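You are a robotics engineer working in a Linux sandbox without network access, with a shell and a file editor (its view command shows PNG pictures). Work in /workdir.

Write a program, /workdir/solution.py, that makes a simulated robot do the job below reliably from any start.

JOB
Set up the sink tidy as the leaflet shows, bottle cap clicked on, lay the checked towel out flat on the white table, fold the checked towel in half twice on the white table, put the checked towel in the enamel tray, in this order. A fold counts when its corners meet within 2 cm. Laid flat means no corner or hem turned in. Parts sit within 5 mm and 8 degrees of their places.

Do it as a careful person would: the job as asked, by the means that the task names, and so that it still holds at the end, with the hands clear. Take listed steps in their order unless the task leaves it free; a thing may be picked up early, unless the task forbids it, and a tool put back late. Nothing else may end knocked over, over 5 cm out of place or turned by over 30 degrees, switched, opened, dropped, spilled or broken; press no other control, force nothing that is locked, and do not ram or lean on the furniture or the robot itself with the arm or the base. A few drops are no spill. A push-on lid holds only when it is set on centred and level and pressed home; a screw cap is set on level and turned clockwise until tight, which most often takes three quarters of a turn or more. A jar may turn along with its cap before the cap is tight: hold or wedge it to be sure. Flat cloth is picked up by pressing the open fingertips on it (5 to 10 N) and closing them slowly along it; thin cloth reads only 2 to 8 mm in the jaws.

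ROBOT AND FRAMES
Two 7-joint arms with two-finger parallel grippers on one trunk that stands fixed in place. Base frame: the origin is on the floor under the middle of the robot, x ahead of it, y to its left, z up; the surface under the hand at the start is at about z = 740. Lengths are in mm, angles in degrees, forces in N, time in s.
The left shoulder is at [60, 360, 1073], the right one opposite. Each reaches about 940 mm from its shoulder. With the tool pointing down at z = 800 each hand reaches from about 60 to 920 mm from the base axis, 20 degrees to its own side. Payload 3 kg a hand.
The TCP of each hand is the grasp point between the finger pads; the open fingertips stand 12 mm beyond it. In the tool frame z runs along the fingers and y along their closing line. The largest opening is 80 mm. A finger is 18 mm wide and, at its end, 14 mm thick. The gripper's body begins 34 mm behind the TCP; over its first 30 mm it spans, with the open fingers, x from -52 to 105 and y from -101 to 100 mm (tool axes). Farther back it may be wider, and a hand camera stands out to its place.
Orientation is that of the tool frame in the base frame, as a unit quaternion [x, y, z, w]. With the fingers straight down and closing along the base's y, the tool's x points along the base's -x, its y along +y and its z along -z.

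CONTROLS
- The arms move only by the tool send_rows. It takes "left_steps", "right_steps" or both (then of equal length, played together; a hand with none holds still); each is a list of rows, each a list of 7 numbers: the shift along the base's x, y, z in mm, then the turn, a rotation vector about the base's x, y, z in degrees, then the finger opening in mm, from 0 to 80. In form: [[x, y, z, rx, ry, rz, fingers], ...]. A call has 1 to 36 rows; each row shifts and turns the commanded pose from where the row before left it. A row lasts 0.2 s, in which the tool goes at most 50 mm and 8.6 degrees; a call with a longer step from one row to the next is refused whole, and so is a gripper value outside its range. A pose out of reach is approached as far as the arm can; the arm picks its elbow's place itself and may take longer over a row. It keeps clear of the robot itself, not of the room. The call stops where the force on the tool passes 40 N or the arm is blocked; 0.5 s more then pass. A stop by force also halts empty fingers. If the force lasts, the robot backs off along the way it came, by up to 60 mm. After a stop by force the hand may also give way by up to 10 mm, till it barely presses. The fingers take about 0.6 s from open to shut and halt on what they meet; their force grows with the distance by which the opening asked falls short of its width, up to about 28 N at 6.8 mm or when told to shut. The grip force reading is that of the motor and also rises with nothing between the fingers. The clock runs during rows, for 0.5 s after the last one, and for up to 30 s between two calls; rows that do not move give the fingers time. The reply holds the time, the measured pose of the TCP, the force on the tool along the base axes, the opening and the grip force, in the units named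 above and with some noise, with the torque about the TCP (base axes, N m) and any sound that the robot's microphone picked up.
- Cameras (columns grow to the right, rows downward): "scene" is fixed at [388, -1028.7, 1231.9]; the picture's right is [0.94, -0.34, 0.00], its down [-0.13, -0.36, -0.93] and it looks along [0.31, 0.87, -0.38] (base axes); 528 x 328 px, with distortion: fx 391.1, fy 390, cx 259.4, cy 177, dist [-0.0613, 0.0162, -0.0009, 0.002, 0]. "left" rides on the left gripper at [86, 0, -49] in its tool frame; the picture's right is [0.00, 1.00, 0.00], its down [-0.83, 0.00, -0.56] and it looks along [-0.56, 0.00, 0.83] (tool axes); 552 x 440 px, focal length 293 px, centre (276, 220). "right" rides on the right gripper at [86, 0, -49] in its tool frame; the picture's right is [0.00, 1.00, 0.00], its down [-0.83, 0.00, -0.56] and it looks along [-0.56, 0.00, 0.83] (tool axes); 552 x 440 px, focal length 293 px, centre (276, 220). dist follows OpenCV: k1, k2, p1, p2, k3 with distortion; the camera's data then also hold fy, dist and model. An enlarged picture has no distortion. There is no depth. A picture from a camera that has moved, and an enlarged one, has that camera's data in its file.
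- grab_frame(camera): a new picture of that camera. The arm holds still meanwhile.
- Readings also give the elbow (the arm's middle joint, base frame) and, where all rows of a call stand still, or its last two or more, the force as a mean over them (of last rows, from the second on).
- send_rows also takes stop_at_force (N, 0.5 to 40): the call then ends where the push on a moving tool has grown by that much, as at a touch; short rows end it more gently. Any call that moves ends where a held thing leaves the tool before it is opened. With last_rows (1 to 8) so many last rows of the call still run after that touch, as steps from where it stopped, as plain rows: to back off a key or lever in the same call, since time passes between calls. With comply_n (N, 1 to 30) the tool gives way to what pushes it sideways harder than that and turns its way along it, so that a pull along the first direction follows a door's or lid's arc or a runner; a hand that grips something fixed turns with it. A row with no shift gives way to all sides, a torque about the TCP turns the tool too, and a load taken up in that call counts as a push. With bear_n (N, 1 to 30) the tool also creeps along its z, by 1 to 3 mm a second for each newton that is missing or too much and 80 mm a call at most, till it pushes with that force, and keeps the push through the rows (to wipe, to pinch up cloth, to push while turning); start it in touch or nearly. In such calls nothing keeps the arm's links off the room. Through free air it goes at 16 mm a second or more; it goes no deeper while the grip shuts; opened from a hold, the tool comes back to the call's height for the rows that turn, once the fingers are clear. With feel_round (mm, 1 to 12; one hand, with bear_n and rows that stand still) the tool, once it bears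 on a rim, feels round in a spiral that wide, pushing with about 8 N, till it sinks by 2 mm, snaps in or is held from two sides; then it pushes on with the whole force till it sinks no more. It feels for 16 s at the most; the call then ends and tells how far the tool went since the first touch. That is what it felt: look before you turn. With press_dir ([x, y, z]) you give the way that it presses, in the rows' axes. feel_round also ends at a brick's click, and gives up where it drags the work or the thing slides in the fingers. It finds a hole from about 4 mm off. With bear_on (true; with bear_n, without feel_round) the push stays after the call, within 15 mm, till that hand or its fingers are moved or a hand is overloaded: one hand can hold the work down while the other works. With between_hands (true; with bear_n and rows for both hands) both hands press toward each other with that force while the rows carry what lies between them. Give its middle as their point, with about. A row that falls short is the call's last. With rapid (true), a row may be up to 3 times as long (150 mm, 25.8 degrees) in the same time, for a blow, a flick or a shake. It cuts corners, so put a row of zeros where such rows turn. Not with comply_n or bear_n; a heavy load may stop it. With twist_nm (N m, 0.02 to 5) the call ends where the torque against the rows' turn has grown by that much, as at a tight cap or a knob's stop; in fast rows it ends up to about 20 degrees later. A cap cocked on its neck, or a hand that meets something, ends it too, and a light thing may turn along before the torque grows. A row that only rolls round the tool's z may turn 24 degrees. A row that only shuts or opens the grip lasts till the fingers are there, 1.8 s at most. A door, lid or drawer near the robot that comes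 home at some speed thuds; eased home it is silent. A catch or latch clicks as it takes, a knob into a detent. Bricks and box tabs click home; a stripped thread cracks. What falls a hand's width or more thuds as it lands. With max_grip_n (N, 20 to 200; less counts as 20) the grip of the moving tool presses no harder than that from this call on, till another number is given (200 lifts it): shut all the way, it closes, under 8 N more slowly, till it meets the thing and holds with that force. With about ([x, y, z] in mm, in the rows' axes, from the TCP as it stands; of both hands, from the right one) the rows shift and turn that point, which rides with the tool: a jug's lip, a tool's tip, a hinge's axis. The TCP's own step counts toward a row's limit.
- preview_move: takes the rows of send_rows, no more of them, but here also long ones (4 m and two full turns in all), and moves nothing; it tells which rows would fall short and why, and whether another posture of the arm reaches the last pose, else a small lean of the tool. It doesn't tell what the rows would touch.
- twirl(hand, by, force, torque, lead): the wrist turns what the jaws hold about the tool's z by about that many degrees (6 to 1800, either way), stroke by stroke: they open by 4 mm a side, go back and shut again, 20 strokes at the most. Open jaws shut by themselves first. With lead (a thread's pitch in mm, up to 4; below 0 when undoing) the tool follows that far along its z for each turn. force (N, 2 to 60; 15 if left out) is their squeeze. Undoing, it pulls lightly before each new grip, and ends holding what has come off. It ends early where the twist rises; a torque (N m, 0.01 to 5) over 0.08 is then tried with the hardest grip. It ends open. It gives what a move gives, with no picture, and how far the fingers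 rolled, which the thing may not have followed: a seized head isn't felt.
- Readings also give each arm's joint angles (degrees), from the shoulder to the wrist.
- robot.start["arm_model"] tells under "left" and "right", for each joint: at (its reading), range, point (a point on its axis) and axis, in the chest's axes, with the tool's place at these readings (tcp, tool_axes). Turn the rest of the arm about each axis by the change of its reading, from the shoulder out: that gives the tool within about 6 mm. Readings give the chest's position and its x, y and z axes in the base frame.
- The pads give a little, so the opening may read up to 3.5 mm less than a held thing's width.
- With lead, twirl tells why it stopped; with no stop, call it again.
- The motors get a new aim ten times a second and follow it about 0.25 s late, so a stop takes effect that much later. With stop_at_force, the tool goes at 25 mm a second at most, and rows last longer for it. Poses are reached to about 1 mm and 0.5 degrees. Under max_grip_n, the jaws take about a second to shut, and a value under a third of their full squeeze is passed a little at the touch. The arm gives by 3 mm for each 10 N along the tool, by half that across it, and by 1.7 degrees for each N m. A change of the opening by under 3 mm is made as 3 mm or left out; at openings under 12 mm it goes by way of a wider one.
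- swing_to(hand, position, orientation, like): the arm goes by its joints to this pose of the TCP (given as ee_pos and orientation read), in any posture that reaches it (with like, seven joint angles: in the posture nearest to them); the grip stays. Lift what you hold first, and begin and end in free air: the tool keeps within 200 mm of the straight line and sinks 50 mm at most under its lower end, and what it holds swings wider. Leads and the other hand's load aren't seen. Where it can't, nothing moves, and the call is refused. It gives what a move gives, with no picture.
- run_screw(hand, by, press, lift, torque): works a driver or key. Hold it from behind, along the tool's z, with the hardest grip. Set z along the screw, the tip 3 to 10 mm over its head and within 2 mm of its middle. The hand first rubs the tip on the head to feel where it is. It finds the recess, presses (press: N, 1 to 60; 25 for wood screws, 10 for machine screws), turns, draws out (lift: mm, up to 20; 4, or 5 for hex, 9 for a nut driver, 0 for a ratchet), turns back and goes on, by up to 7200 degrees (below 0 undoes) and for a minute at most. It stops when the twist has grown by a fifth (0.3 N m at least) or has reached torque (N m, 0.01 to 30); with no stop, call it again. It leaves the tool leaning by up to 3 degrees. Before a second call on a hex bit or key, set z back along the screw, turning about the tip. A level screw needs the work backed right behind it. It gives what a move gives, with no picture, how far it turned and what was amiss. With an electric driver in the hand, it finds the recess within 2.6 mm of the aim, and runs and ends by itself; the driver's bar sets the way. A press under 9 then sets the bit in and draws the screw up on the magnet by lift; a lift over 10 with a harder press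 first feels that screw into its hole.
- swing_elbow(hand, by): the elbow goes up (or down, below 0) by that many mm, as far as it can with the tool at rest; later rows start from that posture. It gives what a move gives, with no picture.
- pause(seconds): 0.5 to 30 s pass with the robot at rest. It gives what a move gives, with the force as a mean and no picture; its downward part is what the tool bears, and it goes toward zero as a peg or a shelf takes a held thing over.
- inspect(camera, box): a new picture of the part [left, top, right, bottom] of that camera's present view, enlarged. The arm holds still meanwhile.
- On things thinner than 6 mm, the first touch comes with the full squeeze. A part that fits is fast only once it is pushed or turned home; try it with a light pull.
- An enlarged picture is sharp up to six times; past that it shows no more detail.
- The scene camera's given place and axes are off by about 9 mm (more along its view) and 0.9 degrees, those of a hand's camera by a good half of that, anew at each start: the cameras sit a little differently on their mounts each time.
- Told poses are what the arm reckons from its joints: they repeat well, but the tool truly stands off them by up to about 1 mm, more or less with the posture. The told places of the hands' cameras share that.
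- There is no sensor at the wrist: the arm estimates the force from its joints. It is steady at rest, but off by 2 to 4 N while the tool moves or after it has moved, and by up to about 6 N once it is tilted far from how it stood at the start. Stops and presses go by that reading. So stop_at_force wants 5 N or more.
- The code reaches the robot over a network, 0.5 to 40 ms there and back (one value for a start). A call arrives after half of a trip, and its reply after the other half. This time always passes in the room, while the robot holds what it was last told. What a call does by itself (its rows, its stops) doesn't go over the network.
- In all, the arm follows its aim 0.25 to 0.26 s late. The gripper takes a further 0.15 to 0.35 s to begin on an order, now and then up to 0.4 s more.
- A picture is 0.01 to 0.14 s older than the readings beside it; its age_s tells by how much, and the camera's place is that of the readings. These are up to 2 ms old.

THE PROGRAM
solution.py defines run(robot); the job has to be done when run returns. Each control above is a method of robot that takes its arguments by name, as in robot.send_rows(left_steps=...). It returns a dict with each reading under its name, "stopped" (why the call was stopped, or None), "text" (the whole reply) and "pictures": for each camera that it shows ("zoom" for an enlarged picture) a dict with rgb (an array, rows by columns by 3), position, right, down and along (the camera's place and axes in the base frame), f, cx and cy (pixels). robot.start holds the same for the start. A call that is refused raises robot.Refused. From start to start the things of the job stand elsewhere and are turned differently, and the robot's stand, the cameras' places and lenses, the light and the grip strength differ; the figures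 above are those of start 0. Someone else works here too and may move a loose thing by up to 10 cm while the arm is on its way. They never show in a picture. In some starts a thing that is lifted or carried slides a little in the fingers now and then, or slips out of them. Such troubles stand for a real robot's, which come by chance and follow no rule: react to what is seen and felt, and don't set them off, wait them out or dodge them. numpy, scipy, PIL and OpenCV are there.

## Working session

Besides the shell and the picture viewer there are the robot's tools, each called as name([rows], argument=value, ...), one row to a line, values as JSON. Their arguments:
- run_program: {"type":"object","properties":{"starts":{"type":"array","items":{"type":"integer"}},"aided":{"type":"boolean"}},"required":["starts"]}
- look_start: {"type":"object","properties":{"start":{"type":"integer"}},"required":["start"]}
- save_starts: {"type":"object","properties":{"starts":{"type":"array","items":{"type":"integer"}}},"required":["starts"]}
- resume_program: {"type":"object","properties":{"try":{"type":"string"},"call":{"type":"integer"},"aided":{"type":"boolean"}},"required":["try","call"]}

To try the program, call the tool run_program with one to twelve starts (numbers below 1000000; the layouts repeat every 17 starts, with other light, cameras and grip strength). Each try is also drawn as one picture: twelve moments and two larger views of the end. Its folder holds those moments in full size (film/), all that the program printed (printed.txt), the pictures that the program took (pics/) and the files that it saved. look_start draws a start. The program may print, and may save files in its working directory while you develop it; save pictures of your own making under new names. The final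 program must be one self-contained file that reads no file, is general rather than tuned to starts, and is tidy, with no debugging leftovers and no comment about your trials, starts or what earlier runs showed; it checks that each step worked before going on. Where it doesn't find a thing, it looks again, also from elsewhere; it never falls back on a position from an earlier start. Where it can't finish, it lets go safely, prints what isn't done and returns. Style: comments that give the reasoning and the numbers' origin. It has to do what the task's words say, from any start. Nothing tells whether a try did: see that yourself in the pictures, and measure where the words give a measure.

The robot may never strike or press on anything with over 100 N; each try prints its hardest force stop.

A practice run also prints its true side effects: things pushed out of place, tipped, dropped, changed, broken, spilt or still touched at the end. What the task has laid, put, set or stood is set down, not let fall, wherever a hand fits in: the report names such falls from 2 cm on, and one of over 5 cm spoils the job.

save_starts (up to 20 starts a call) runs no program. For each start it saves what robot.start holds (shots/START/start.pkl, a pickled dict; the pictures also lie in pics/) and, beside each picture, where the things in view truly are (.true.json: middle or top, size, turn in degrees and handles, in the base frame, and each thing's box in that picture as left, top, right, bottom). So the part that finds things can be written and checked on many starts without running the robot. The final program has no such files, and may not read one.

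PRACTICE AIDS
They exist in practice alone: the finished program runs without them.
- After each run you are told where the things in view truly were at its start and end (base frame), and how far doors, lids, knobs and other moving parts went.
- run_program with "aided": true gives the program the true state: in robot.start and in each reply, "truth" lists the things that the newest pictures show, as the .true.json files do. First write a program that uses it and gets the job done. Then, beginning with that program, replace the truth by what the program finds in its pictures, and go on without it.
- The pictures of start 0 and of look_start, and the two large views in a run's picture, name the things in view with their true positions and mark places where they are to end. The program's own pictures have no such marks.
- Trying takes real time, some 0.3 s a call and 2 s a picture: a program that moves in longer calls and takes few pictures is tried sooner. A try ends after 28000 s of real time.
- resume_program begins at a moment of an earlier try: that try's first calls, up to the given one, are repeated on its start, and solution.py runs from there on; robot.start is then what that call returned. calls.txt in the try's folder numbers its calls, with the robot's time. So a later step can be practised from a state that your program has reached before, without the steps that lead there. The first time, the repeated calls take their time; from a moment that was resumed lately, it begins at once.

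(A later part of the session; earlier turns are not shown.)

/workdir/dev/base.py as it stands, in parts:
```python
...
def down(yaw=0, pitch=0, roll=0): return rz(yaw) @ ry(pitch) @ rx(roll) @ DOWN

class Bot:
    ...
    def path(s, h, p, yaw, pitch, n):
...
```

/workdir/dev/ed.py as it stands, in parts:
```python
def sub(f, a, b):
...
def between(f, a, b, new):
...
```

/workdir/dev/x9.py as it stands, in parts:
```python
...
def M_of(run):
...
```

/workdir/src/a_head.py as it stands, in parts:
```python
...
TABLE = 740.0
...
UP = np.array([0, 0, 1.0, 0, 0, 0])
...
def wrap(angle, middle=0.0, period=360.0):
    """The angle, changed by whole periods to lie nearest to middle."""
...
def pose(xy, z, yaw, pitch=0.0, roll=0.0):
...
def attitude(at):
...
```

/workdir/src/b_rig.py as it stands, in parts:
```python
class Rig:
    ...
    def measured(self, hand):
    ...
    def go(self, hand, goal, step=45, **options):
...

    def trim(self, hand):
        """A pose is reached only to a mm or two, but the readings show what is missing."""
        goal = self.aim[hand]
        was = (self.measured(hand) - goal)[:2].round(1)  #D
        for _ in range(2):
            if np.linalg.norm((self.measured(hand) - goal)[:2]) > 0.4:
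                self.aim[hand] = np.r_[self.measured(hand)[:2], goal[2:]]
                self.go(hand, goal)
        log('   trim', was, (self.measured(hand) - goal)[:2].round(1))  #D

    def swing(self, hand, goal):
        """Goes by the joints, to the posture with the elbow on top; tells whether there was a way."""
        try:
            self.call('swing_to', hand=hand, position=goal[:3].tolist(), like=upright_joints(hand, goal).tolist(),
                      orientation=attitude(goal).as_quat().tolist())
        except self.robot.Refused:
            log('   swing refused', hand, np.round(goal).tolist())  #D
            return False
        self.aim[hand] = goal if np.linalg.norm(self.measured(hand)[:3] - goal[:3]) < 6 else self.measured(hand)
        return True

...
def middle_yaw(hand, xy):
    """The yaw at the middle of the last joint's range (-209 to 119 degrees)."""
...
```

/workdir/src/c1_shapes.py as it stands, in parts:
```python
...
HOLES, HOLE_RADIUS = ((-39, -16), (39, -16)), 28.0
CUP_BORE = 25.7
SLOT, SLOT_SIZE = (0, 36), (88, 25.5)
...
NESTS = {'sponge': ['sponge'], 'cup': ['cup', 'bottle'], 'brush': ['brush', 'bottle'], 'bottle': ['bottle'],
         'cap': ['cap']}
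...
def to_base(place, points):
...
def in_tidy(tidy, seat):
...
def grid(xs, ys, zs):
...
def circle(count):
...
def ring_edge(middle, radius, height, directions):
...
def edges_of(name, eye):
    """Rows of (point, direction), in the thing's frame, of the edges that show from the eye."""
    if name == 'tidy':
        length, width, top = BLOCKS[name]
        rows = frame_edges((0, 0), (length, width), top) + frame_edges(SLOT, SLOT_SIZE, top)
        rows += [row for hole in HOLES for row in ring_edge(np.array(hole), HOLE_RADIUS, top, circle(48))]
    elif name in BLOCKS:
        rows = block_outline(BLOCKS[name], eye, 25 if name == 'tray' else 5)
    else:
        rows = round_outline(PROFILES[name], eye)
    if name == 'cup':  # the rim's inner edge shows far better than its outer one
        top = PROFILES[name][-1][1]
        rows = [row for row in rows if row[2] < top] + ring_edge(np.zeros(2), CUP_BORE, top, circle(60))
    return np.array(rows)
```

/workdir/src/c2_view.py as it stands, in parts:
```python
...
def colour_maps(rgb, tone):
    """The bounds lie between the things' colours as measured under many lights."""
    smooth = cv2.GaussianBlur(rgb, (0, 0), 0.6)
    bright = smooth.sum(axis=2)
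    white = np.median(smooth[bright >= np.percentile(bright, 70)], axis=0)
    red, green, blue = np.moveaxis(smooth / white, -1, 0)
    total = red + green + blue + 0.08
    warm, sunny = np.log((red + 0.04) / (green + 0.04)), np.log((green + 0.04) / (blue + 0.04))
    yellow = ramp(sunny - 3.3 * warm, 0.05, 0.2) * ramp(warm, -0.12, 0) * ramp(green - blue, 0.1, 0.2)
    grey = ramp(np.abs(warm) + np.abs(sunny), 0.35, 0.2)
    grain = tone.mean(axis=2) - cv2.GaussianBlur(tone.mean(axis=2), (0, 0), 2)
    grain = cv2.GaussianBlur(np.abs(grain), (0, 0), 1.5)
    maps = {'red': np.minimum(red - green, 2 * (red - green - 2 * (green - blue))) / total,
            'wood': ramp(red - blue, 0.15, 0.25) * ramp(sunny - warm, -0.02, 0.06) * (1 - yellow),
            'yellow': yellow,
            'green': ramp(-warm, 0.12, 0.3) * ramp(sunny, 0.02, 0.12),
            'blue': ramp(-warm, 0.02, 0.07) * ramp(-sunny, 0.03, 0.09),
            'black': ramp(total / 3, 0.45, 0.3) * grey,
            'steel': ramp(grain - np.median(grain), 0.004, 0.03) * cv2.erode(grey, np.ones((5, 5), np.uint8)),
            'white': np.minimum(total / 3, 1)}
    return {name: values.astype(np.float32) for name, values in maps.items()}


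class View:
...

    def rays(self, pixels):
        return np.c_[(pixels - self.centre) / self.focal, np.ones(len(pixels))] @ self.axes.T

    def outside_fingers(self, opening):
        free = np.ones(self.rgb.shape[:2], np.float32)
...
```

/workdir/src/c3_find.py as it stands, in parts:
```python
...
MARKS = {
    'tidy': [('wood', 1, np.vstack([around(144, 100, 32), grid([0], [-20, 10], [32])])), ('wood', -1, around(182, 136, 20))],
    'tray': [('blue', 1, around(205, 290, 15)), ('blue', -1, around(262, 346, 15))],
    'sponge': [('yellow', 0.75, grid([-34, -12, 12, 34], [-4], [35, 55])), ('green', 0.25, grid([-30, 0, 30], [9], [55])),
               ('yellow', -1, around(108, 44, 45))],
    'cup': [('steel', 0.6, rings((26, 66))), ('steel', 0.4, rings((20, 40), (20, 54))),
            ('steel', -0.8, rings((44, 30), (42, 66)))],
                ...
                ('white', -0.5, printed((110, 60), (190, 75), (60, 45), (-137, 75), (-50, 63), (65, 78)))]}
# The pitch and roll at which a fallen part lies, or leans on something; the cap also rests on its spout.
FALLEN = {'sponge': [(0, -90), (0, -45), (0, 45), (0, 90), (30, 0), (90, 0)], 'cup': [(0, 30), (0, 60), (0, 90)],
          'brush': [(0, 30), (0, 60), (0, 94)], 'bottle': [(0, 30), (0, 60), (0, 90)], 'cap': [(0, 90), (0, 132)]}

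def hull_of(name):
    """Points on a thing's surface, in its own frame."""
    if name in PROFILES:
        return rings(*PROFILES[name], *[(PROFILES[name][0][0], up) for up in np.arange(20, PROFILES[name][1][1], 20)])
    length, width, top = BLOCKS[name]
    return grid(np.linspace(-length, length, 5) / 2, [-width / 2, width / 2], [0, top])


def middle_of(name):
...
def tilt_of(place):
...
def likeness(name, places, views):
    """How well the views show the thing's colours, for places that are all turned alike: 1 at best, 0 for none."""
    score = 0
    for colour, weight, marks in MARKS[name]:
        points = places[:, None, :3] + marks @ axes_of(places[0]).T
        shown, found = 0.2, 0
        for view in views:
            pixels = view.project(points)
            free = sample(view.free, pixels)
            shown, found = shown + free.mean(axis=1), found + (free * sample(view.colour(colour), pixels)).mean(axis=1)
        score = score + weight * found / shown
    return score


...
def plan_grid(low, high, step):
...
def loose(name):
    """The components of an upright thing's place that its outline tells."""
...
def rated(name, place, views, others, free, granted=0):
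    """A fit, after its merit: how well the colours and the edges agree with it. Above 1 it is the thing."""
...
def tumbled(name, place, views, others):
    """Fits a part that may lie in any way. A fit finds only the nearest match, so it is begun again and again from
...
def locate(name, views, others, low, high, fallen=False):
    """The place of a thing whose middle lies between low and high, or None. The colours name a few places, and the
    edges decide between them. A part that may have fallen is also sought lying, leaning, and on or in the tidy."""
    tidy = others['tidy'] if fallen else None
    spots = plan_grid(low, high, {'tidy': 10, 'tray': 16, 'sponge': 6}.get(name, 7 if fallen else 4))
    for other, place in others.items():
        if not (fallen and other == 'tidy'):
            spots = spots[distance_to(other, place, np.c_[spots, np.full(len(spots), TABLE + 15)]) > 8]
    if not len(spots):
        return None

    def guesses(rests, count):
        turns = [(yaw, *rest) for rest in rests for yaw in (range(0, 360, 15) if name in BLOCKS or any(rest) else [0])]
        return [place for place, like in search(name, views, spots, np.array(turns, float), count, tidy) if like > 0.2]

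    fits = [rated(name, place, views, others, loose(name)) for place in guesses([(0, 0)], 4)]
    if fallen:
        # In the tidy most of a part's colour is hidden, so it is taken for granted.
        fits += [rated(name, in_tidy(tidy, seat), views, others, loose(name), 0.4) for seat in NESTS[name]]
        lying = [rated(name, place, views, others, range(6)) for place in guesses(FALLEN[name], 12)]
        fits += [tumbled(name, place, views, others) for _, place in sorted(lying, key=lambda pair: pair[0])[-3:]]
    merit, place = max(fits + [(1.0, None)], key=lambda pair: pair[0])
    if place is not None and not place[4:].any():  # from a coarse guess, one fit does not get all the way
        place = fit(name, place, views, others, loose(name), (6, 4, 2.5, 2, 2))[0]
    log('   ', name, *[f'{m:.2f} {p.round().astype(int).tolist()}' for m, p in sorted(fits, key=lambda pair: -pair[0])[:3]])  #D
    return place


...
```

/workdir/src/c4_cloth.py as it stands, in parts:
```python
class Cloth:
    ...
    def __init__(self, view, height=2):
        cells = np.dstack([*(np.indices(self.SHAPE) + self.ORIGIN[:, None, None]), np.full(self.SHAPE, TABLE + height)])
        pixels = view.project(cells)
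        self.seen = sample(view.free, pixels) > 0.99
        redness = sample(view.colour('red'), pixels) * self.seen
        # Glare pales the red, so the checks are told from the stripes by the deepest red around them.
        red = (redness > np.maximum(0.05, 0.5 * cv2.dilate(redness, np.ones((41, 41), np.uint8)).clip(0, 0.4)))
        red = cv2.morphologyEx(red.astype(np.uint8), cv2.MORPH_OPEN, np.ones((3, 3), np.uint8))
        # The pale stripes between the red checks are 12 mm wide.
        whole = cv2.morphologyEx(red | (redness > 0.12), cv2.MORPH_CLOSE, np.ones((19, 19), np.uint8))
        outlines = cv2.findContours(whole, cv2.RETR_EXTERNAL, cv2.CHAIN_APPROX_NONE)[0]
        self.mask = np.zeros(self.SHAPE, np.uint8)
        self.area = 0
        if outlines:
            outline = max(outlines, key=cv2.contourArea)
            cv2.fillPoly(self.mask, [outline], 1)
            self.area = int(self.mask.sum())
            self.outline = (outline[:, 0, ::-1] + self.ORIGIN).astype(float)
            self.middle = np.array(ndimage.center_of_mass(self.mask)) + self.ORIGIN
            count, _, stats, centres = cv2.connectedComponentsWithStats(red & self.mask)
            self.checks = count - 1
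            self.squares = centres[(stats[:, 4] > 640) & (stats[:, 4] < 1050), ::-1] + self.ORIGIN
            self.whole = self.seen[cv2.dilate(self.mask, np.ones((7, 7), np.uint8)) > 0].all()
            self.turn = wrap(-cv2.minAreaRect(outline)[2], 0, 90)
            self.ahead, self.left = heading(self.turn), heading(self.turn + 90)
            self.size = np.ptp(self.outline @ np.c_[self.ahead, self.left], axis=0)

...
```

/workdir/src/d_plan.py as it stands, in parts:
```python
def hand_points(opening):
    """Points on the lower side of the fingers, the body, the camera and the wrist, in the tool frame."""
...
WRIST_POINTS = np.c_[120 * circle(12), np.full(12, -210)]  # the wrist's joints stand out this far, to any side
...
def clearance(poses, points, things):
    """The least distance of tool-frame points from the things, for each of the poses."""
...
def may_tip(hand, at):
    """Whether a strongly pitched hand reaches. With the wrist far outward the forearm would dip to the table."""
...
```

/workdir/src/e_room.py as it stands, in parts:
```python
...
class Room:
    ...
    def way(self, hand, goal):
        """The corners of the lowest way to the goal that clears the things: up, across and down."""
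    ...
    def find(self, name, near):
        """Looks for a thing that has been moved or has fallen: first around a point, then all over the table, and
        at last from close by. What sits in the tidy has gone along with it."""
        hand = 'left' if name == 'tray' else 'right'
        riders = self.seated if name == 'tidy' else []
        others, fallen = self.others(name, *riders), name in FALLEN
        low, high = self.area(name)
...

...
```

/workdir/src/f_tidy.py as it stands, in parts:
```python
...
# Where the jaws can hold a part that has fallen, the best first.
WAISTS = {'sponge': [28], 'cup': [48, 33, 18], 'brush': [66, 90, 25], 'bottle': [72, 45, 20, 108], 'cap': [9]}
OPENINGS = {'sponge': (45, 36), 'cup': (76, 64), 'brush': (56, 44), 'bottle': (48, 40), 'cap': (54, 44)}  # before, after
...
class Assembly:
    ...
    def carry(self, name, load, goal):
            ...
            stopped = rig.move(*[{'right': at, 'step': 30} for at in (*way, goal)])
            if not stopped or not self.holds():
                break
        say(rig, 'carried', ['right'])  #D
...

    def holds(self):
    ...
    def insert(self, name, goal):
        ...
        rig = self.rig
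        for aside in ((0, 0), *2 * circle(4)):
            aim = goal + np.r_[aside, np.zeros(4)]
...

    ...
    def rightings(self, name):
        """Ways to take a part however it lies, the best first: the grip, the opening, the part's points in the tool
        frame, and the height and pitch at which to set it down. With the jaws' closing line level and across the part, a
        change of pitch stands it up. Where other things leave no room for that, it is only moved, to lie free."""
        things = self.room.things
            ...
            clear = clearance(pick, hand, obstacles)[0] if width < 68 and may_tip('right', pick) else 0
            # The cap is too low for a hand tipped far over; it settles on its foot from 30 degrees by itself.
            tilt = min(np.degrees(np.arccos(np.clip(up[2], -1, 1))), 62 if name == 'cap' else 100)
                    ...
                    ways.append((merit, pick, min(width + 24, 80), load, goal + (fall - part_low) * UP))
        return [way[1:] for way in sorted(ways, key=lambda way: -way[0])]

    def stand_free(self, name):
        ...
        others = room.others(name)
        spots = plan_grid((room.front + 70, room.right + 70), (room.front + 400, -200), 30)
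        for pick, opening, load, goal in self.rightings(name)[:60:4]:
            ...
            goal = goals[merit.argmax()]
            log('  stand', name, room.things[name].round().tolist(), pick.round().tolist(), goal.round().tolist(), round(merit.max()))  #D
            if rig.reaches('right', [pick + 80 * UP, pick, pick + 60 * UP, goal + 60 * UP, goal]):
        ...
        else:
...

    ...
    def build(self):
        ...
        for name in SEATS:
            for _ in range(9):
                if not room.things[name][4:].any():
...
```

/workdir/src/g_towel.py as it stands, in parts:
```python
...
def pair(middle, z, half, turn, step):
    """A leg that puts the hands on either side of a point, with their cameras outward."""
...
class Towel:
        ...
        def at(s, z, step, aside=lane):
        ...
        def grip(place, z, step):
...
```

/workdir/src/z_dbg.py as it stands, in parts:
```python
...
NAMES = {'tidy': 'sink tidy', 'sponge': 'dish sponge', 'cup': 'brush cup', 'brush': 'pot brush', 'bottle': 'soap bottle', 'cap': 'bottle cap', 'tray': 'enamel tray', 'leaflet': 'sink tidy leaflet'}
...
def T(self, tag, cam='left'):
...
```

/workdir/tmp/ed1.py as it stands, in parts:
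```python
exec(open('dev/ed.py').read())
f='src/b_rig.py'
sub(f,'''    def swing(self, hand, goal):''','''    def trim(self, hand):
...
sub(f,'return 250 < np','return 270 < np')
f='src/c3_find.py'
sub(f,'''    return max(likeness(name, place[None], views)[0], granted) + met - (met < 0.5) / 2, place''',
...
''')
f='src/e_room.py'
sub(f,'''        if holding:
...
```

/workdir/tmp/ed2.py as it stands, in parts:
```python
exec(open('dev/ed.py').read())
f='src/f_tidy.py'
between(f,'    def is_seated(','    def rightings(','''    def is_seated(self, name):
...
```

View /workdir/tmp/a.png

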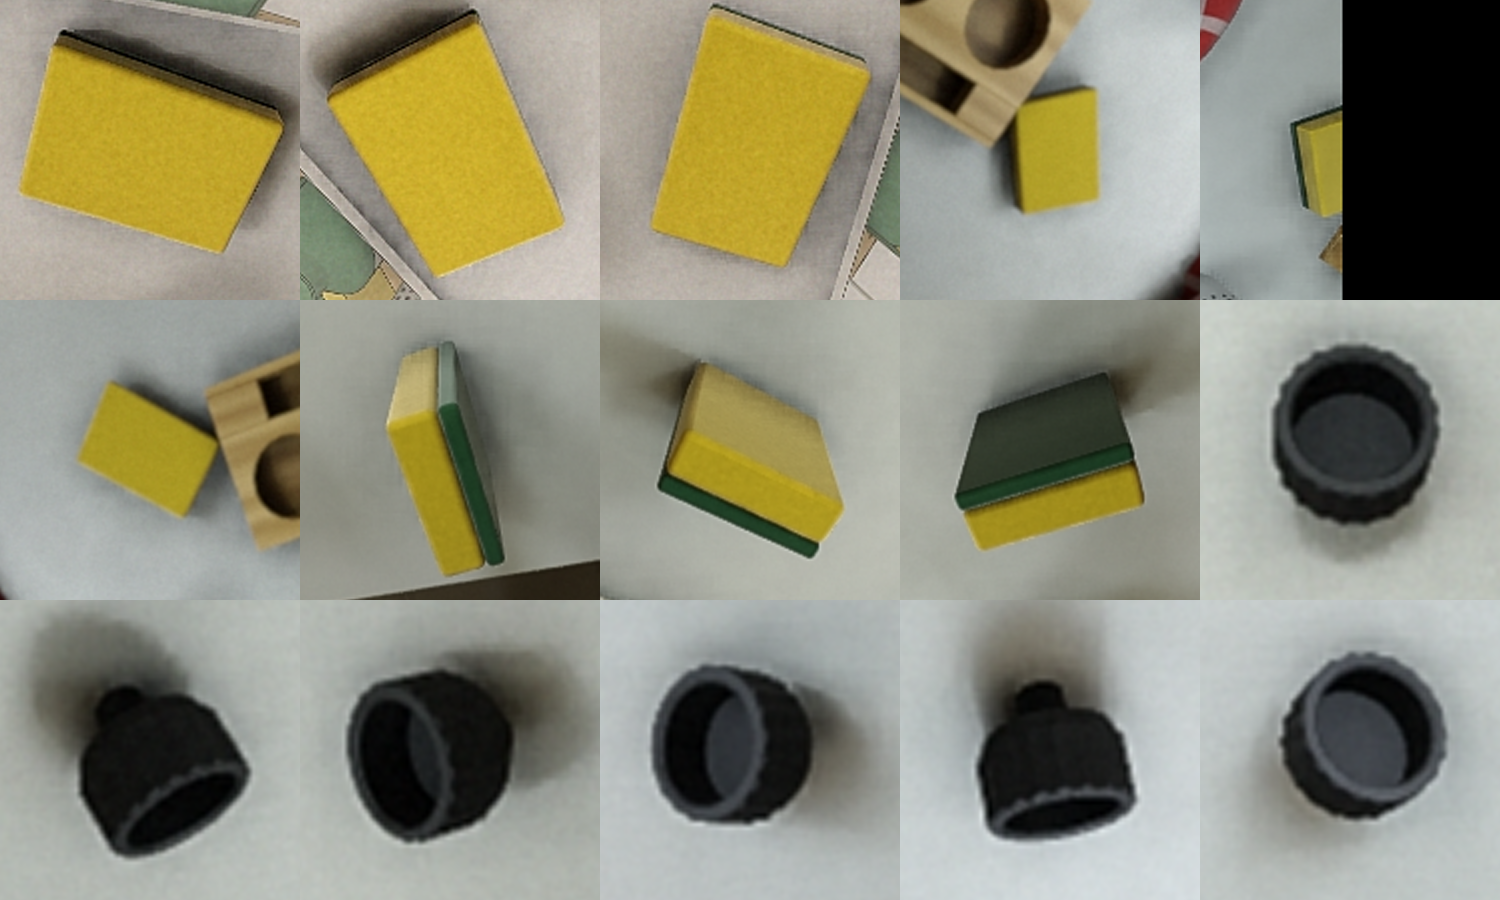

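```bash
cd /workdir; cat > tmp/ed3.py <<'E'
exec(open('dev/ed.py').read())
f='src/c1_shapes.py'
sub(f,"CUP_BORE = 25.7","CUP_BORE, CAP_BORE = 25.7, 11.4")
sub(f,'''    return np.array(rows)
''','''    if name == 'cap' and eye[2] < 0:  # a fallen cap's outline is nearly round, but its mouth tells how it lies
        rows += ring_edge(np.zeros(2), CAP_BORE, 0, circle(40))
    return np.array(rows)
''')
f='src/c2_view.py'
sub(f,'''            'white': np.minimum(total / 3, 1)}
''','''            'white': np.minimum(total / 3, 1)}
    maps['foam'] = np.maximum(maps['yellow'], maps['green'])
''')
sub(f,'''    def rays(self, pixels):
        return np.c_[(pixels - self.centre) / self.focal, np.ones(len(pixels))] @ self.axes.T

''','')
f='src/c4_cloth.py'
sub(f,'''            count, _, stats, centres = cv2.connectedComponentsWithStats(red & self.mask)
            self.checks = count - 1
            self.squares = centres[(stats[:, 4] > 640) & (stats[:, 4] < 1050), ::-1] + self.ORIGIN
''','''            areas = cv2.connectedComponentsWithStats(red & self.mask)[2][:, cv2.CC_STAT_AREA]
            self.squares = np.flatnonzero((areas > 640) & (areas < 1050))
''')
f='src/c3_find.py'
sub(f,'''    'cup': [('steel', 0.6''','''    'fallen sponge': [('foam', 0.8, grid([-28, 0, 28], [0], [14, 28, 42])),
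                      ('foam', -1, grid([-62, 62], [-17, 17], [-14, 71]))],
    'cup': [('steel', 0.6''')
between(f,'# The pitch and roll at which a fallen','\n\ndef hull_of','''# The pitch and roll at which a fallen part comes to lie (the cap rests on its spout), or may lean on something.
LYING = {'sponge': [(0, 90), (90, 0)], 'cup': [(0, 90)], 'brush': [(0, 95)], 'bottle': [(0, 90)], 'cap': [(0, 132)]}
LEANING = [(0, 30), (0, 60), (25, 0)]
''')
sub(f,"for colour, weight, marks in MARKS[name]:","for colour, weight, marks in MARKS['fallen sponge' if name == 'sponge' and tilt_of(places[0]) > 28 else name]:")
between(f,'''        # In the tidy most of a part's colour''','''    merit, place = max(fits''','''        # In the tidy the cup's colour is mostly hidden, so it is taken for granted.
        fits += [rated(name, in_tidy(tidy, seat), views, others, loose(name), 0.4 * (name == 'cup'))
                 for seat in NESTS[name]]
        lying = [rated(name, place, views, others, range(4)) for place in guesses(LYING[name], 10)]
        leaning = [rated(name, place, views, others, range(6)) for place in guesses(LEANING, 8)]
        best = sorted(lying + leaning, key=lambda pair: pair[0])[-3:]
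        fits += lying + [tumbled(name, place, views, others) for _, place in best]
''')
f='src/e_room.py'
sub(f,"name in FALLEN","name in LYING")
f='src/b_rig.py'
between(f,'    def trim(','    def swing(','''    def trim(self, hand):
        """A pose is reached only to a mm or two and half a degree, but the readings show what is missing."""
        goal = self.aim[hand]
        was = (self.measured(hand) - goal)[[0, 1, 4, 5]].round(1)  #D
        for _ in range(2):
            miss = (self.measured(hand) - goal) * [1, 1, 0, 0, 1, 1]
            if np.linalg.norm(miss[:2]) > 0.4 or np.linalg.norm(miss[4:]) > 0.2:
                self.aim[hand] = goal + miss
                self.go(hand, goal)
        log('   trim', was, (self.measured(hand) - goal)[[0, 1, 4, 5]].round(1))  #D

''')
f='src/f_tidy.py'
sub(f,"[72, 45, 20, 108]","[72, 45, 20, 111]")
sub(f,"for aside in ((0, 0), *2 * circle(4)):","for aside in ((0, 0), *2 * circle(6)[[0, 3, 1, 4, 2, 5]]):")
sub(f,'''            if not stopped or not self.holds():
                break''','''            if not stopped or not self.holds() or 'force' in stopped or 'blocked' in stopped:
                break''')
between(f,'''            # The cap is too low for a hand tipped''','''        return [way[1:]''','''            tilt = np.degrees(np.arccos(np.clip(up[2], -1, 1)))
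            # The hand tips by 100 degrees at most; the cap settles on its foot from the 30 that are then left.
            for tip in {0, {0: -1, 180: 1}.get(turn, 0) * min(tilt, 100)} if clear > 3 else ():
                goal = pose((0, 0), TABLE, 0, pitch + tip)
                part_low, hand_low = (attitude(goal).apply(points)[:, 2].min() for points in (load, hand))
                fall = max(part_low - hand_low + 2, 0)
                merit = (min(clear, 10) - fall - (abs(pitch) + abs(goal[4])) / 10 + 60 * bool(tip)
                         - abs(wrap(turn, 0, 180)) / 30 - 4 * rank)
                later = pose((0, 0), 0, 180 - turn, -25 - pitch) * (tilt > 0 and not tip)
                if fall < (24 if name == 'cap' else 12) and -40 <= goal[4] <= 76:
                    ways.append((merit, pick, min(width + 24, 80), load, goal + (fall - part_low) * UP, later))
''')
sub(f,'''        frame, and the height and pitch at which to set it down. With the jaws' closing line level and across the part, a
        change of pitch stands it up. Where other things leave no room for that, it is only moved, to lie free."""''',
'''        frame, the height and pitch at which to set it down, and the change from there to the next grip. With the jaws'
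        closing line level and across the part, a change of pitch stands it up. Where there is no room or reach for
        that, the part is only moved, to where the next grip can do it."""''')
between(f,'''        spots = plan_grid((room.front + 70''','''            log('  stand' ''' .rstrip(),'''        spots = plan_grid((room.front + 70, room.right + 70), (min(room.front + 400, 730), -170), 30)
        for pick, opening, load, goal, later in self.rightings(name)[:60:4]:
            goals = np.array([pose(xy, goal[2], yaw, goal[4]) for xy in spots for yaw in pick[3] + np.arange(0, 360, 30)])
            merit = np.minimum(clearance(goals, load, others), 100) / 2
            for poses in (goals + later, goals):
                poses[:, 3] = [wrap(at[3], middle_yaw('right', at)) for at in poses]
                merit += 2 * np.minimum(clearance(poses, np.vstack([hand_points(opening), WRIST_POINTS]), others), 15)
                merit -= [0 if may_tip('right', at) else 999 for at in poses]
            merit -= np.linalg.norm(goals[:, :2] - pick[:2], axis=1) / 20 + np.abs(goals[:, 3] - pick[3]) / 15
            goal = goals[merit.argmax()]
''')
sub(f,"for _ in range(9):","for _ in range(12):")
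E
python3 tmp/ed3.py; dev/mk.sh drop; python3 dev/undef.py
cat > dev/x12.py <<'E'
exec(open('/workdir/dev/x9.py').read().split("run='/workdir")[0])
import itertools as it
def log(*a): L.append(' '.join(map(str,a)))
sel=sys.argv[1:]
for run in sorted(glob.glob('/workdir/runs/054_*')):
    fs=sorted(glob.glob(f'{run}/*_find_*.pkl')); G=[]
    for (nm,k),g in it.groupby(enumerate(fs),key=lambda p:(p[1].split('_find_')[1][:-4],int(os.path.basename(p[1])[:3])-p[0])):
        g=[x[1] for x in g]
        if nm in sel and len(g)>=6: G+=[(nm,g[:3],170),(nm,g[-3:],21)]
    for nm,g,span in G[:4]:
        V=[load(f,M_of(run))[0] for f in g]; T={}; TT={}
        for v in load(f'{run}/00[1-8]*.pkl')+V: T.update(v.T); TT.update(v.truth)
        t=TT[NAMES[nm]]; c=np.array(t['centre'][:2]); L=[]; t0=time.process_time()
        p=locate(nm,V,{k:x for k,x in T.items() if k not in(nm,'tray')},c-span+3,c+span+3,True)
        print(run[-2:],nm,span,'true',t['tilt'],'->',None if p is None else (round(tilt_of(p)),(to_base(p,middle_of(nm))-t['centre']).round(1).tolist()),round(time.process_time()-t0),L[0][:130],flush=True)
E
(python3 dev/x12.py sponge cap > tmp/x12a.txt & python3 dev/x12.py cup brush bottle > tmp/x12b.txt; wait); cat tmp/x12a.txt tmp/x12b.txt
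```

```text
undefined set()
unused ['run', 'run', '__init__', '__init__', '__init__', '__init__', '__init__', '__init__'] []
unread attrs set()
self attrs unknown {'ORIGIN', 'SHAPE'}
long lines [528, 530, 539, 959, 978, 1027, 1068, 1210, 1255, 1677, 1773, 1788, 1803, 1811, 1814, 1821, 1823, 1826, 1841]
53 sponge 170 true 19 -> (0, [1.5, -3.1, -6.7]) 11     sponge 1.53 [575, -196, 752, 88, 0, 0] 1.26 [575, -194, 746, 91, 0, 0] 1.20 [580, -183, 762, -83, 20, 4]
53 sponge 21 true 0 -> (0, [0.1, -1.0, -0.5]) 10     sponge 1.90 [745, -364, 740, 100, 0, 0] 1.90 [745, -364, 739, 101, 0, 0] 1.90 [745, -364, 740, 460, 0, 0]
53 sponge 170 true 0 -> (0, [0.3, -0.4, -0.5]) 11     sponge 1.86 [746, -364, 740, 100, 0, 0] 1.86 [746, -364, 738, 100, 0, 0] 1.86 [746, -364, 740, 460, 0, 0]
53 sponge 21 true 0 -> (0, [-0.0, -0.2, -1.0]) 10     sponge 1.88 [746, -364, 740, 100, 0, 0] 1.86 [746, -364, 740, 460, 0, 0] 1.86 [746, -364, 740, 100, 0, 0]
55 sponge 170 true 0 -> (0, [1.1, -0.0, -0.5]) 12     sponge 1.87 [448, -419, 740, 113, 0, 0] 1.84 [448, -419, 740, 473, 0, 0] 1.78 [448, -419, 739, 113, 0, 0]
55 sponge 21 true 0 -> None 10     sponge 0.69 [450, -418, 740, 479, 0, 0] 0.68 [451, -418, 740, 119, 0, 0] 0.49 [441, -403, 740, 113, 0, 0]
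55 cap 170 true 0 -> (0, [0.9, -0.1, -0.3]) 9     cap 1.89 [805, -338, 739, -61, 0, 0] 1.89 [805, -338, 739, -142, 0, 0] 1.89 [805, -338, 740, 0, 0, 0]
55 cap 21 true 0 -> (0, [0.5, -0.2, 0.5]) 8     cap 1.84 [805, -338, 740, 21, 0, 0] 1.84 [805, -338, 740, 0, 0, 0] 1.84 [805, -338, 740, -155, 0, 0]
56 sponge 170 true 90 -> (90, [0.2, 0.8, -0.4]) 10     sponge 1.74 [750, -222, 751, 263, 0, 90] 1.73 [750, -222, 751, 263, 0, 90] 1.73 [694, -215, 751, 83, 0, 90]
56 sponge 21 true 90 -> (90, [3.1, 3.6, -0.4]) 8     sponge 1.47 [753, -221, 751, 259, 0, 90] 1.44 [697, -211, 751, 79, 0, 90] 1.43 [695, -212, 753, 82, 6, 88]
56 sponge 170 true 90 -> (90, [0.2, 0.3, 1.0]) 10     sponge 1.59 [694, -215, 752, 83, 0, 90] 1.58 [750, -222, 752, 263, 0, 90] 1.54 [751, -221, 752, -97, -3, 88]
56 sponge 21 true 90 -> (90, [0.3, 1.1, -1.5]) 10     sponge 1.63 [751, -221, 750, 263, 0, 90] 1.63 [694, -215, 750, 83, 0, 90] 1.57 [694, -215, 749, 83, -1, 88]
58 sponge 170 true 0 -> (0, [-1.7, 1.1, 0.3]) 12     sponge 1.79 [630, -403, 741, 3, 0, 0] 1.79 [630, -403, 741, 3, 0, 0] 1.76 [630, -403, 740, 364, 0, 0]
58 sponge 21 true 0 -> (0, [-1.1, 0.8, -0.5]) 10     sponge 1.82 [631, -403, 740, 4, 0, 0] 1.80 [631, -403, 740, 4, 0, 0] 1.80 [631, -403, 740, 4, 0, 0]
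59 sponge 170 true 18 -> (18, [0.4, 0.7, -1.0]) 12     sponge 1.66 [658, -412, 759, -65, -18, 1] 1.04 [642, -427, 755, -59, -20, -34] 0.64 [653, -413, 814, -68, -7, 32]
59 sponge 21 true 0 -> (0, [0.5, 0.4, -1.8]) 10     sponge 1.89 [476, -512, 739, 318, 0, 0] 1.86 [476, -512, 740, 318, 0, 0] 1.86 [476, -512, 740, 318, 0, 0]
59 sponge 170 true 0 -> (0, [1.0, -0.9, -0.5]) 11     sponge 1.78 [476, -512, 740, 318, 0, 0] 1.77 [476, -512, 737, -42, 0, 0] 1.77 [476, -512, 737, -42, 0, 0]
59 sponge 21 true 0 -> (0, [0.3, -0.4, -0.5]) 10     sponge 1.89 [475, -511, 740, 318, 0, 0] 1.88 [475, -511, 740, 318, 0, 0] 1.48 [479, -515, 740, 317, 0, 0]
60 sponge 170 true 90 -> (87, [-0.3, -0.2, -0.8]) 11     sponge 1.56 [684, -307, 749, -116, 1, 87] 1.56 [684, -307, 749, -116, 1, 87] 1.56 [633, -282, 751, 64, -2, 92]
60 sponge 21 true 90 -> (90, [-0.1, 0.4, 0.7]) 10     sponge 1.54 [633, -281, 752, 65, 0, 90] 1.48 [633, -281, 753, 64, -1, 94] 1.48 [684, -306, 750, 244, 0, 87]
60 sponge 170 true 90 -> (90, [-0.5, 0.1, 0.9]) 11     sponge 1.58 [633, -282, 752, 65, -5, 90] 1.58 [633, -282, 752, 65, -5, 90] 1.58 [633, -282, 752, 65, -5, 90]
60 sponge 21 true 90 -> (84, [-0.7, 0.0, -0.0]) 10     sponge 1.49 [684, -306, 748, -116, 2, 84] 1.49 [633, -280, 754, 64, 2, 94] 1.48 [684, -306, 749, -116, 2, 87]
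62 sponge 170 true 90 -> (90, [-0.8, -0.7, -0.9]) 11     sponge 1.49 [608, -274, 750, 223, 0, 90] 1.48 [569, -232, 750, 43, 0, 90] 1.45 [608, -274, 753, -137, -2, 95]
62 sponge 21 true 90 -> (90, [-0.8, 0.1, -0.4]) 8     sponge 1.43 [569, -231, 751, 42, 0, 90] 1.37 [607, -274, 751, 222, 0, 90] 1.35 [608, -273, 751, -138, -1, 90]
62 sponge 170 true 90 -> (90, [-0.9, -0.5, -0.6]) 11     sponge 1.64 [569, -232, 750, 43, 0, 90] 1.64 [607, -274, 750, 223, 0, 90] 1.63 [569, -232, 750, 43, 0, 90]
62 sponge 21 true 90 -> (91, [-0.4, 0.4, -0.8]) 9     sponge 1.51 [570, -230, 751, 42, 1, 91] 1.51 [570, -230, 751, 42, 1, 91] 1.50 [570, -230, 751, 42, 1, 91]
63 sponge 170 true 38 -> (28, [2.0, -1.3, 0.6]) 11     sponge 1.24 [560, -374, 757, -112, -14, 25] 1.08 [527, -348, 780, 57, 0, 90] 1.01 [525, -348, 773, 59, -10, 73]
63 sponge 21 true 38 -> None 9     sponge 0.98 [515, -355, 767, 70, 15, 92] 0.40 [523, -342, 769, 50, 0, 90] 0.38 [538, -355, 740, 68, 0, 0]
63 sponge 170 true 90 -> (90, [0.4, -0.1, -1.6]) 11     sponge 1.73 [555, -374, 749, 253, 0, 90] 1.73 [500, -358, 749, 73, 0, 90] 1.63 [555, -374, 751, -107, 0, 92]
63 sponge 21 true 90 -> (90, [8.7, 18.7, -0.1]) 7     sponge 1.26 [719, -172, 782, 490, -90, 0] 1.24 [759, -214, 781, 133, 90, 0] 1.23 [731, -227, 782, 46, 90, 0]
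53 cup 170 true 0 -> (0, [0.5, -0.5, 1.9]) 14     cup 1.49 [580, -330, 742, -176, 0, 0] 1.48 [580, -330, 742, -204, 0, 0] 1.48 [580, -331, 740, 0, 0, 0]
53 cup 21 true 0 -> (0, [0.5, -0.6, 1.9]) 11     cup 1.34 [580, -331, 742, 108, 0, 0] 1.33 [580, -331, 742, 25, 0, 0] 1.32 [581, -330, 740, 0, 0, 0]
54 cup 170 true 91 -> (90, [-1.4, -0.5, 1.3]) 13     cup 1.35 [442, -347, 767, 297, 0, 90] 1.28 [442, -347, 767, -63, -19, 90] 0.99 [392, -378, 753, 124, -5, 33]
54 cup 21 true 0 -> (0, [-0.2, -0.7, 0.7]) 12     cup 1.38 [626, -480, 741, -111, 0, 0] 1.38 [626, -480, 741, -110, 0, 0] 1.38 [626, -480, 741, -69, 0, 0]
55 brush 170 true 108 -> (109, [1.2, -0.5, 0.9]) 14     brush 1.06 [585, -515, 772, -5, -14, 109] 1.06 [585, -515, 772, -6, -14, 109] 1.05 [519, -442, 755, 92, -21, 79]
55 brush 21 true 0 -> (0, [1.2, -0.1, 0.9]) 12     brush 1.67 [715, -210, 740, 85, 0, 0] 1.66 [715, -210, 740, -61, 0, 0] 1.66 [715, -210, 740, 0, 0, 0]
55 bottle 170 true 90 -> (90, [1.5, -0.3, 0.7]) 13     bottle 1.40 [777, -398, 768, 196, 0, 90] 1.32 [776, -398, 770, -161, 72, 95] 0.77 [754, -317, 770, 15, 19, 91]
55 bottle 21 true 0 -> (0, [1.1, 0.5, 0.0]) 11     bottle 1.58 [716, -213, 740, 0, 0, 0] 1.56 [716, -214, 739, 93, 0, 0] 1.55 [716, -214, 739, -75, 0, 0]
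56 bottle 170 true 0 -> (0, [0.6, -0.1, 0.0]) 14     bottle 1.66 [583, -218, 740, 0, 0, 0] 1.66 [583, -218, 741, -175, 0, 0] 1.65 [583, -218, 740, 0, 0, 0]
56 bottle 21 true 0 -> (0, [0.6, 0.6, 0.0]) 11     bottle 1.57 [583, -217, 740, 0, 0, 0] 1.56 [583, -217, 740, -168, 0, 0] 1.55 [583, -217, 740, -21, 0, 0]
56 bottle 170 true 0 -> (0, [-0.1, 0.1, 0.5]) 14     bottle 1.62 [585, -221, 741, 186, 0, 0] 1.61 [585, -221, 741, 15, 0, 0] 1.60 [585, -221, 740, 0, 0, 0]
56 bottle 21 true 0 -> (0, [0.1, 0.4, -0.4]) 11     bottle 1.56 [585, -221, 740, -3, 0, 0] 1.56 [585, -221, 740, 0, 0, 0] 1.56 [585, -221, 740, -160, 0, 0]
57 cup 170 true 90 -> (90, [0.1, -0.7, 1.0]) 13     cup 1.52 [525, -351, 799, 62, 0, 90] 1.43 [525, -351, 800, 62, -8, 91] 1.43 [525, -351, 800, -117, -43, -92]
57 cup 21 true 0 -> (0, [0.5, -0.2, 0.0]) 11     cup 1.35 [655, -457, 740, 0, 0, 0] 1.34 [656, -457, 741, -147, 0, 0] 1.34 [656, -457, 741, 46, 0, 0]
59 cup 170 true 90 -> (90, [1.9, -0.1, -2.3]) 13     cup 1.09 [736, -281, 765, 44, 0, 90] 1.08 [737, -282, 763, 43, 14, 88] 0.34 [828, -349, 766, 243, 0, 90]
59 cup 21 true 0 -> (0, [0.7, -0.3, 0.7]) 11     cup 1.24 [745, -300, 741, -156, 0, 0] 1.24 [745, -300, 741, 169, 0, 0] 1.23 [745, -300, 740, 0, 0, 0]
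59 bottle 170 true 0 -> (0, [0.8, 0.4, -2.4]) 13     bottle 1.68 [813, -476, 738, -141, 0, 0] 1.68 [813, -476, 738, -170, 0, 0] 1.65 [813, -476, 738, -115, 0, 0]
59 bottle 21 true 0 -> (0, [0.4, 0.4, -0.6]) 11     bottle 1.56 [812, -476, 739, -121, 0, 0] 1.56 [812, -476, 739, 62, 0, 0] 1.54 [812, -476, 740, 0, 0, 0]
60 brush 170 true 0 -> (0, [-0.2, 0.7, 0.5]) 14     brush 1.77 [613, -354, 740, 0, 0, 0] 1.73 [613, -354, 741, 151, 0, 0] 1.72 [613, -354, 741, -84, 0, 0]
60 brush 21 true 0 -> (0, [-0.1, 0.4, 1.2]) 11     brush 1.73 [613, -355, 741, -128, 0, 0] 1.73 [613, -355, 741, 64, 0, 0] 1.72 [613, -355, 740, 0, 0, 0]
60 brush 170 true 0 -> (0, [-0.2, 0.8, 1.6]) 14     brush 1.75 [465, -354, 741, 113, 0, 0] 1.74 [465, -354, 741, -131, 0, 0] 1.74 [465, -354, 741, -20, 0, 0]
60 brush 21 true 0 -> (0, [-0.2, 0.4, 1.1]) 11     brush 1.76 [465, -355, 741, 12, 0, 0] 1.76 [465, -355, 741, 48, 0, 0] 1.74 [465, -355, 741, -124, 0, 0]
61 brush 170 true 96 -> (95, [-0.2, -0.6, 0.9]) 13     brush 1.63 [669, -498, 764, 33, 0, 95] 1.63 [669, -498, 764, 33, 0, 95] 1.53 [669, -498, 765, 33, 0, 96]
61 brush 21 true 0 -> (0, [0.4, -0.0, 0.5]) 11     brush 1.70 [770, -506, 740, 0, 0, 0] 1.68 [770, -506, 740, -9, 0, 0] 1.67 [770, -506, 740, 82, 0, 0]
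61 bottle 170 true 90 -> (90, [1.1, 0.0, -1.5]) 13     bottle 1.41 [730, -393, 765, 144, 0, 90] 1.32 [729, -392, 769, 143, -2, 92] 1.32 [729, -392, 769, 142, -39, 92]
61 bottle 21 true 90 -> (90, [-0.3, 0.0, -1.8]) 11     bottle 1.36 [752, -389, 765, 145, 0, 90] 1.33 [752, -389, 766, 145, 15, 90] 1.28 [752, -389, 765, 16, 90, -39]
62 cup 170 true 90 -> (90, [-0.3, 1.8, -0.1]) 13     cup 1.32 [483, -201, 767, 128, 0, 90] 1.22 [483, -201, 768, 128, 11, 91] 1.19 [483, -201, 766, 129, -46, 89]
62 cup 21 true 90 -> (89, [0.5, 1.5, 0.1]) 11     cup 1.14 [483, -201, 766, 127, 21, 89] 1.14 [483, -201, 767, 128, 0, 90] 0.33 [484, -202, 769, 126, -54, 95]
62 cup 170 true 0 -> (0, [-1.2, -0.3, 1.2]) 13     cup 1.27 [424, -218, 741, -201, 0, 0] 1.27 [424, -218, 741, -19, 0, 0] 1.27 [424, -218, 741, -162, 0, 0]
62 cup 21 true 0 -> (0, [-0.8, 0.4, 1.8]) 10     cup 1.16 [424, -218, 742, 32, 0, 0] 1.16 [424, -218, 742, -96, 0, 0] 1.15 [424, -218, 742, 86, 0, 0]
63 cup 170 true 0 -> (0, [0.0, -0.4, 1.3]) 13     cup 1.48 [546, -209, 741, 3, 0, 0] 1.47 [546, -209, 741, -207, 0, 0] 1.46 [546, -210, 740, 0, 0, 0]
63 cup 21 true 0 -> (0, [0.1, -0.4, 1.3]) 11     cup 1.36 [546, -209, 741, -152, 0, 0] 1.35 [546, -209, 741, -5, 0, 0] 1.35 [546, -209, 740, 0, 0, 0]
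63 brush 170 true 0 -> (0, [0.5, 0.2, 1.5]) 14     brush 1.67 [511, -373, 741, 11, 0, 0] 1.66 [511, -373, 741, 118, 0, 0] 1.64 [511, -373, 741, -121, 0, 0]
63 brush 21 true 0 -> (0, [0.4, -0.1, 0.9]) 12     brush 1.63 [511, -373, 740, 37, 0, 0] 1.61 [511, -373, 740, -18, 0, 0] 1.61 [511, -373, 740, 134, 0, 0]
64 cup 170 true 0 -> (0, [-0.4, -0.2, 0.0]) 13     cup 1.20 [502, -378, 740, 0, 0, 0] 1.19 [498, -388, 743, 201, -6, 7] 1.18 [498, -387, 743, 173, -3, 9]
64 cup 21 true 0 -> (0, [0.1, 0.5, 0.0]) 11     cup 1.17 [503, -378, 740, 0, 0, 0] 1.09 [502, -378, 742, 54, 0, 0] 1.07 [502, -378, 742, -174, 0, 0]
64 brush 170 true 0 -> (0, [-0.0, 0.7, 1.6]) 14     brush 1.65 [352, -278, 741, -30, 0, 0] 1.65 [352, -278, 741, 97, 0, 0] 1.64 [352, -278, 741, 77, 0, 0]
64 brush 21 true 0 -> (0, [0.0, 0.4, 1.2]) 11     brush 1.83 [352, -279, 741, 95, 0, 0] 1.79 [352, -279, 740, 0, 0, 0] 1.79 [352, -279, 741, 0, 0, 0]
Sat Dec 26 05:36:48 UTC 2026
```

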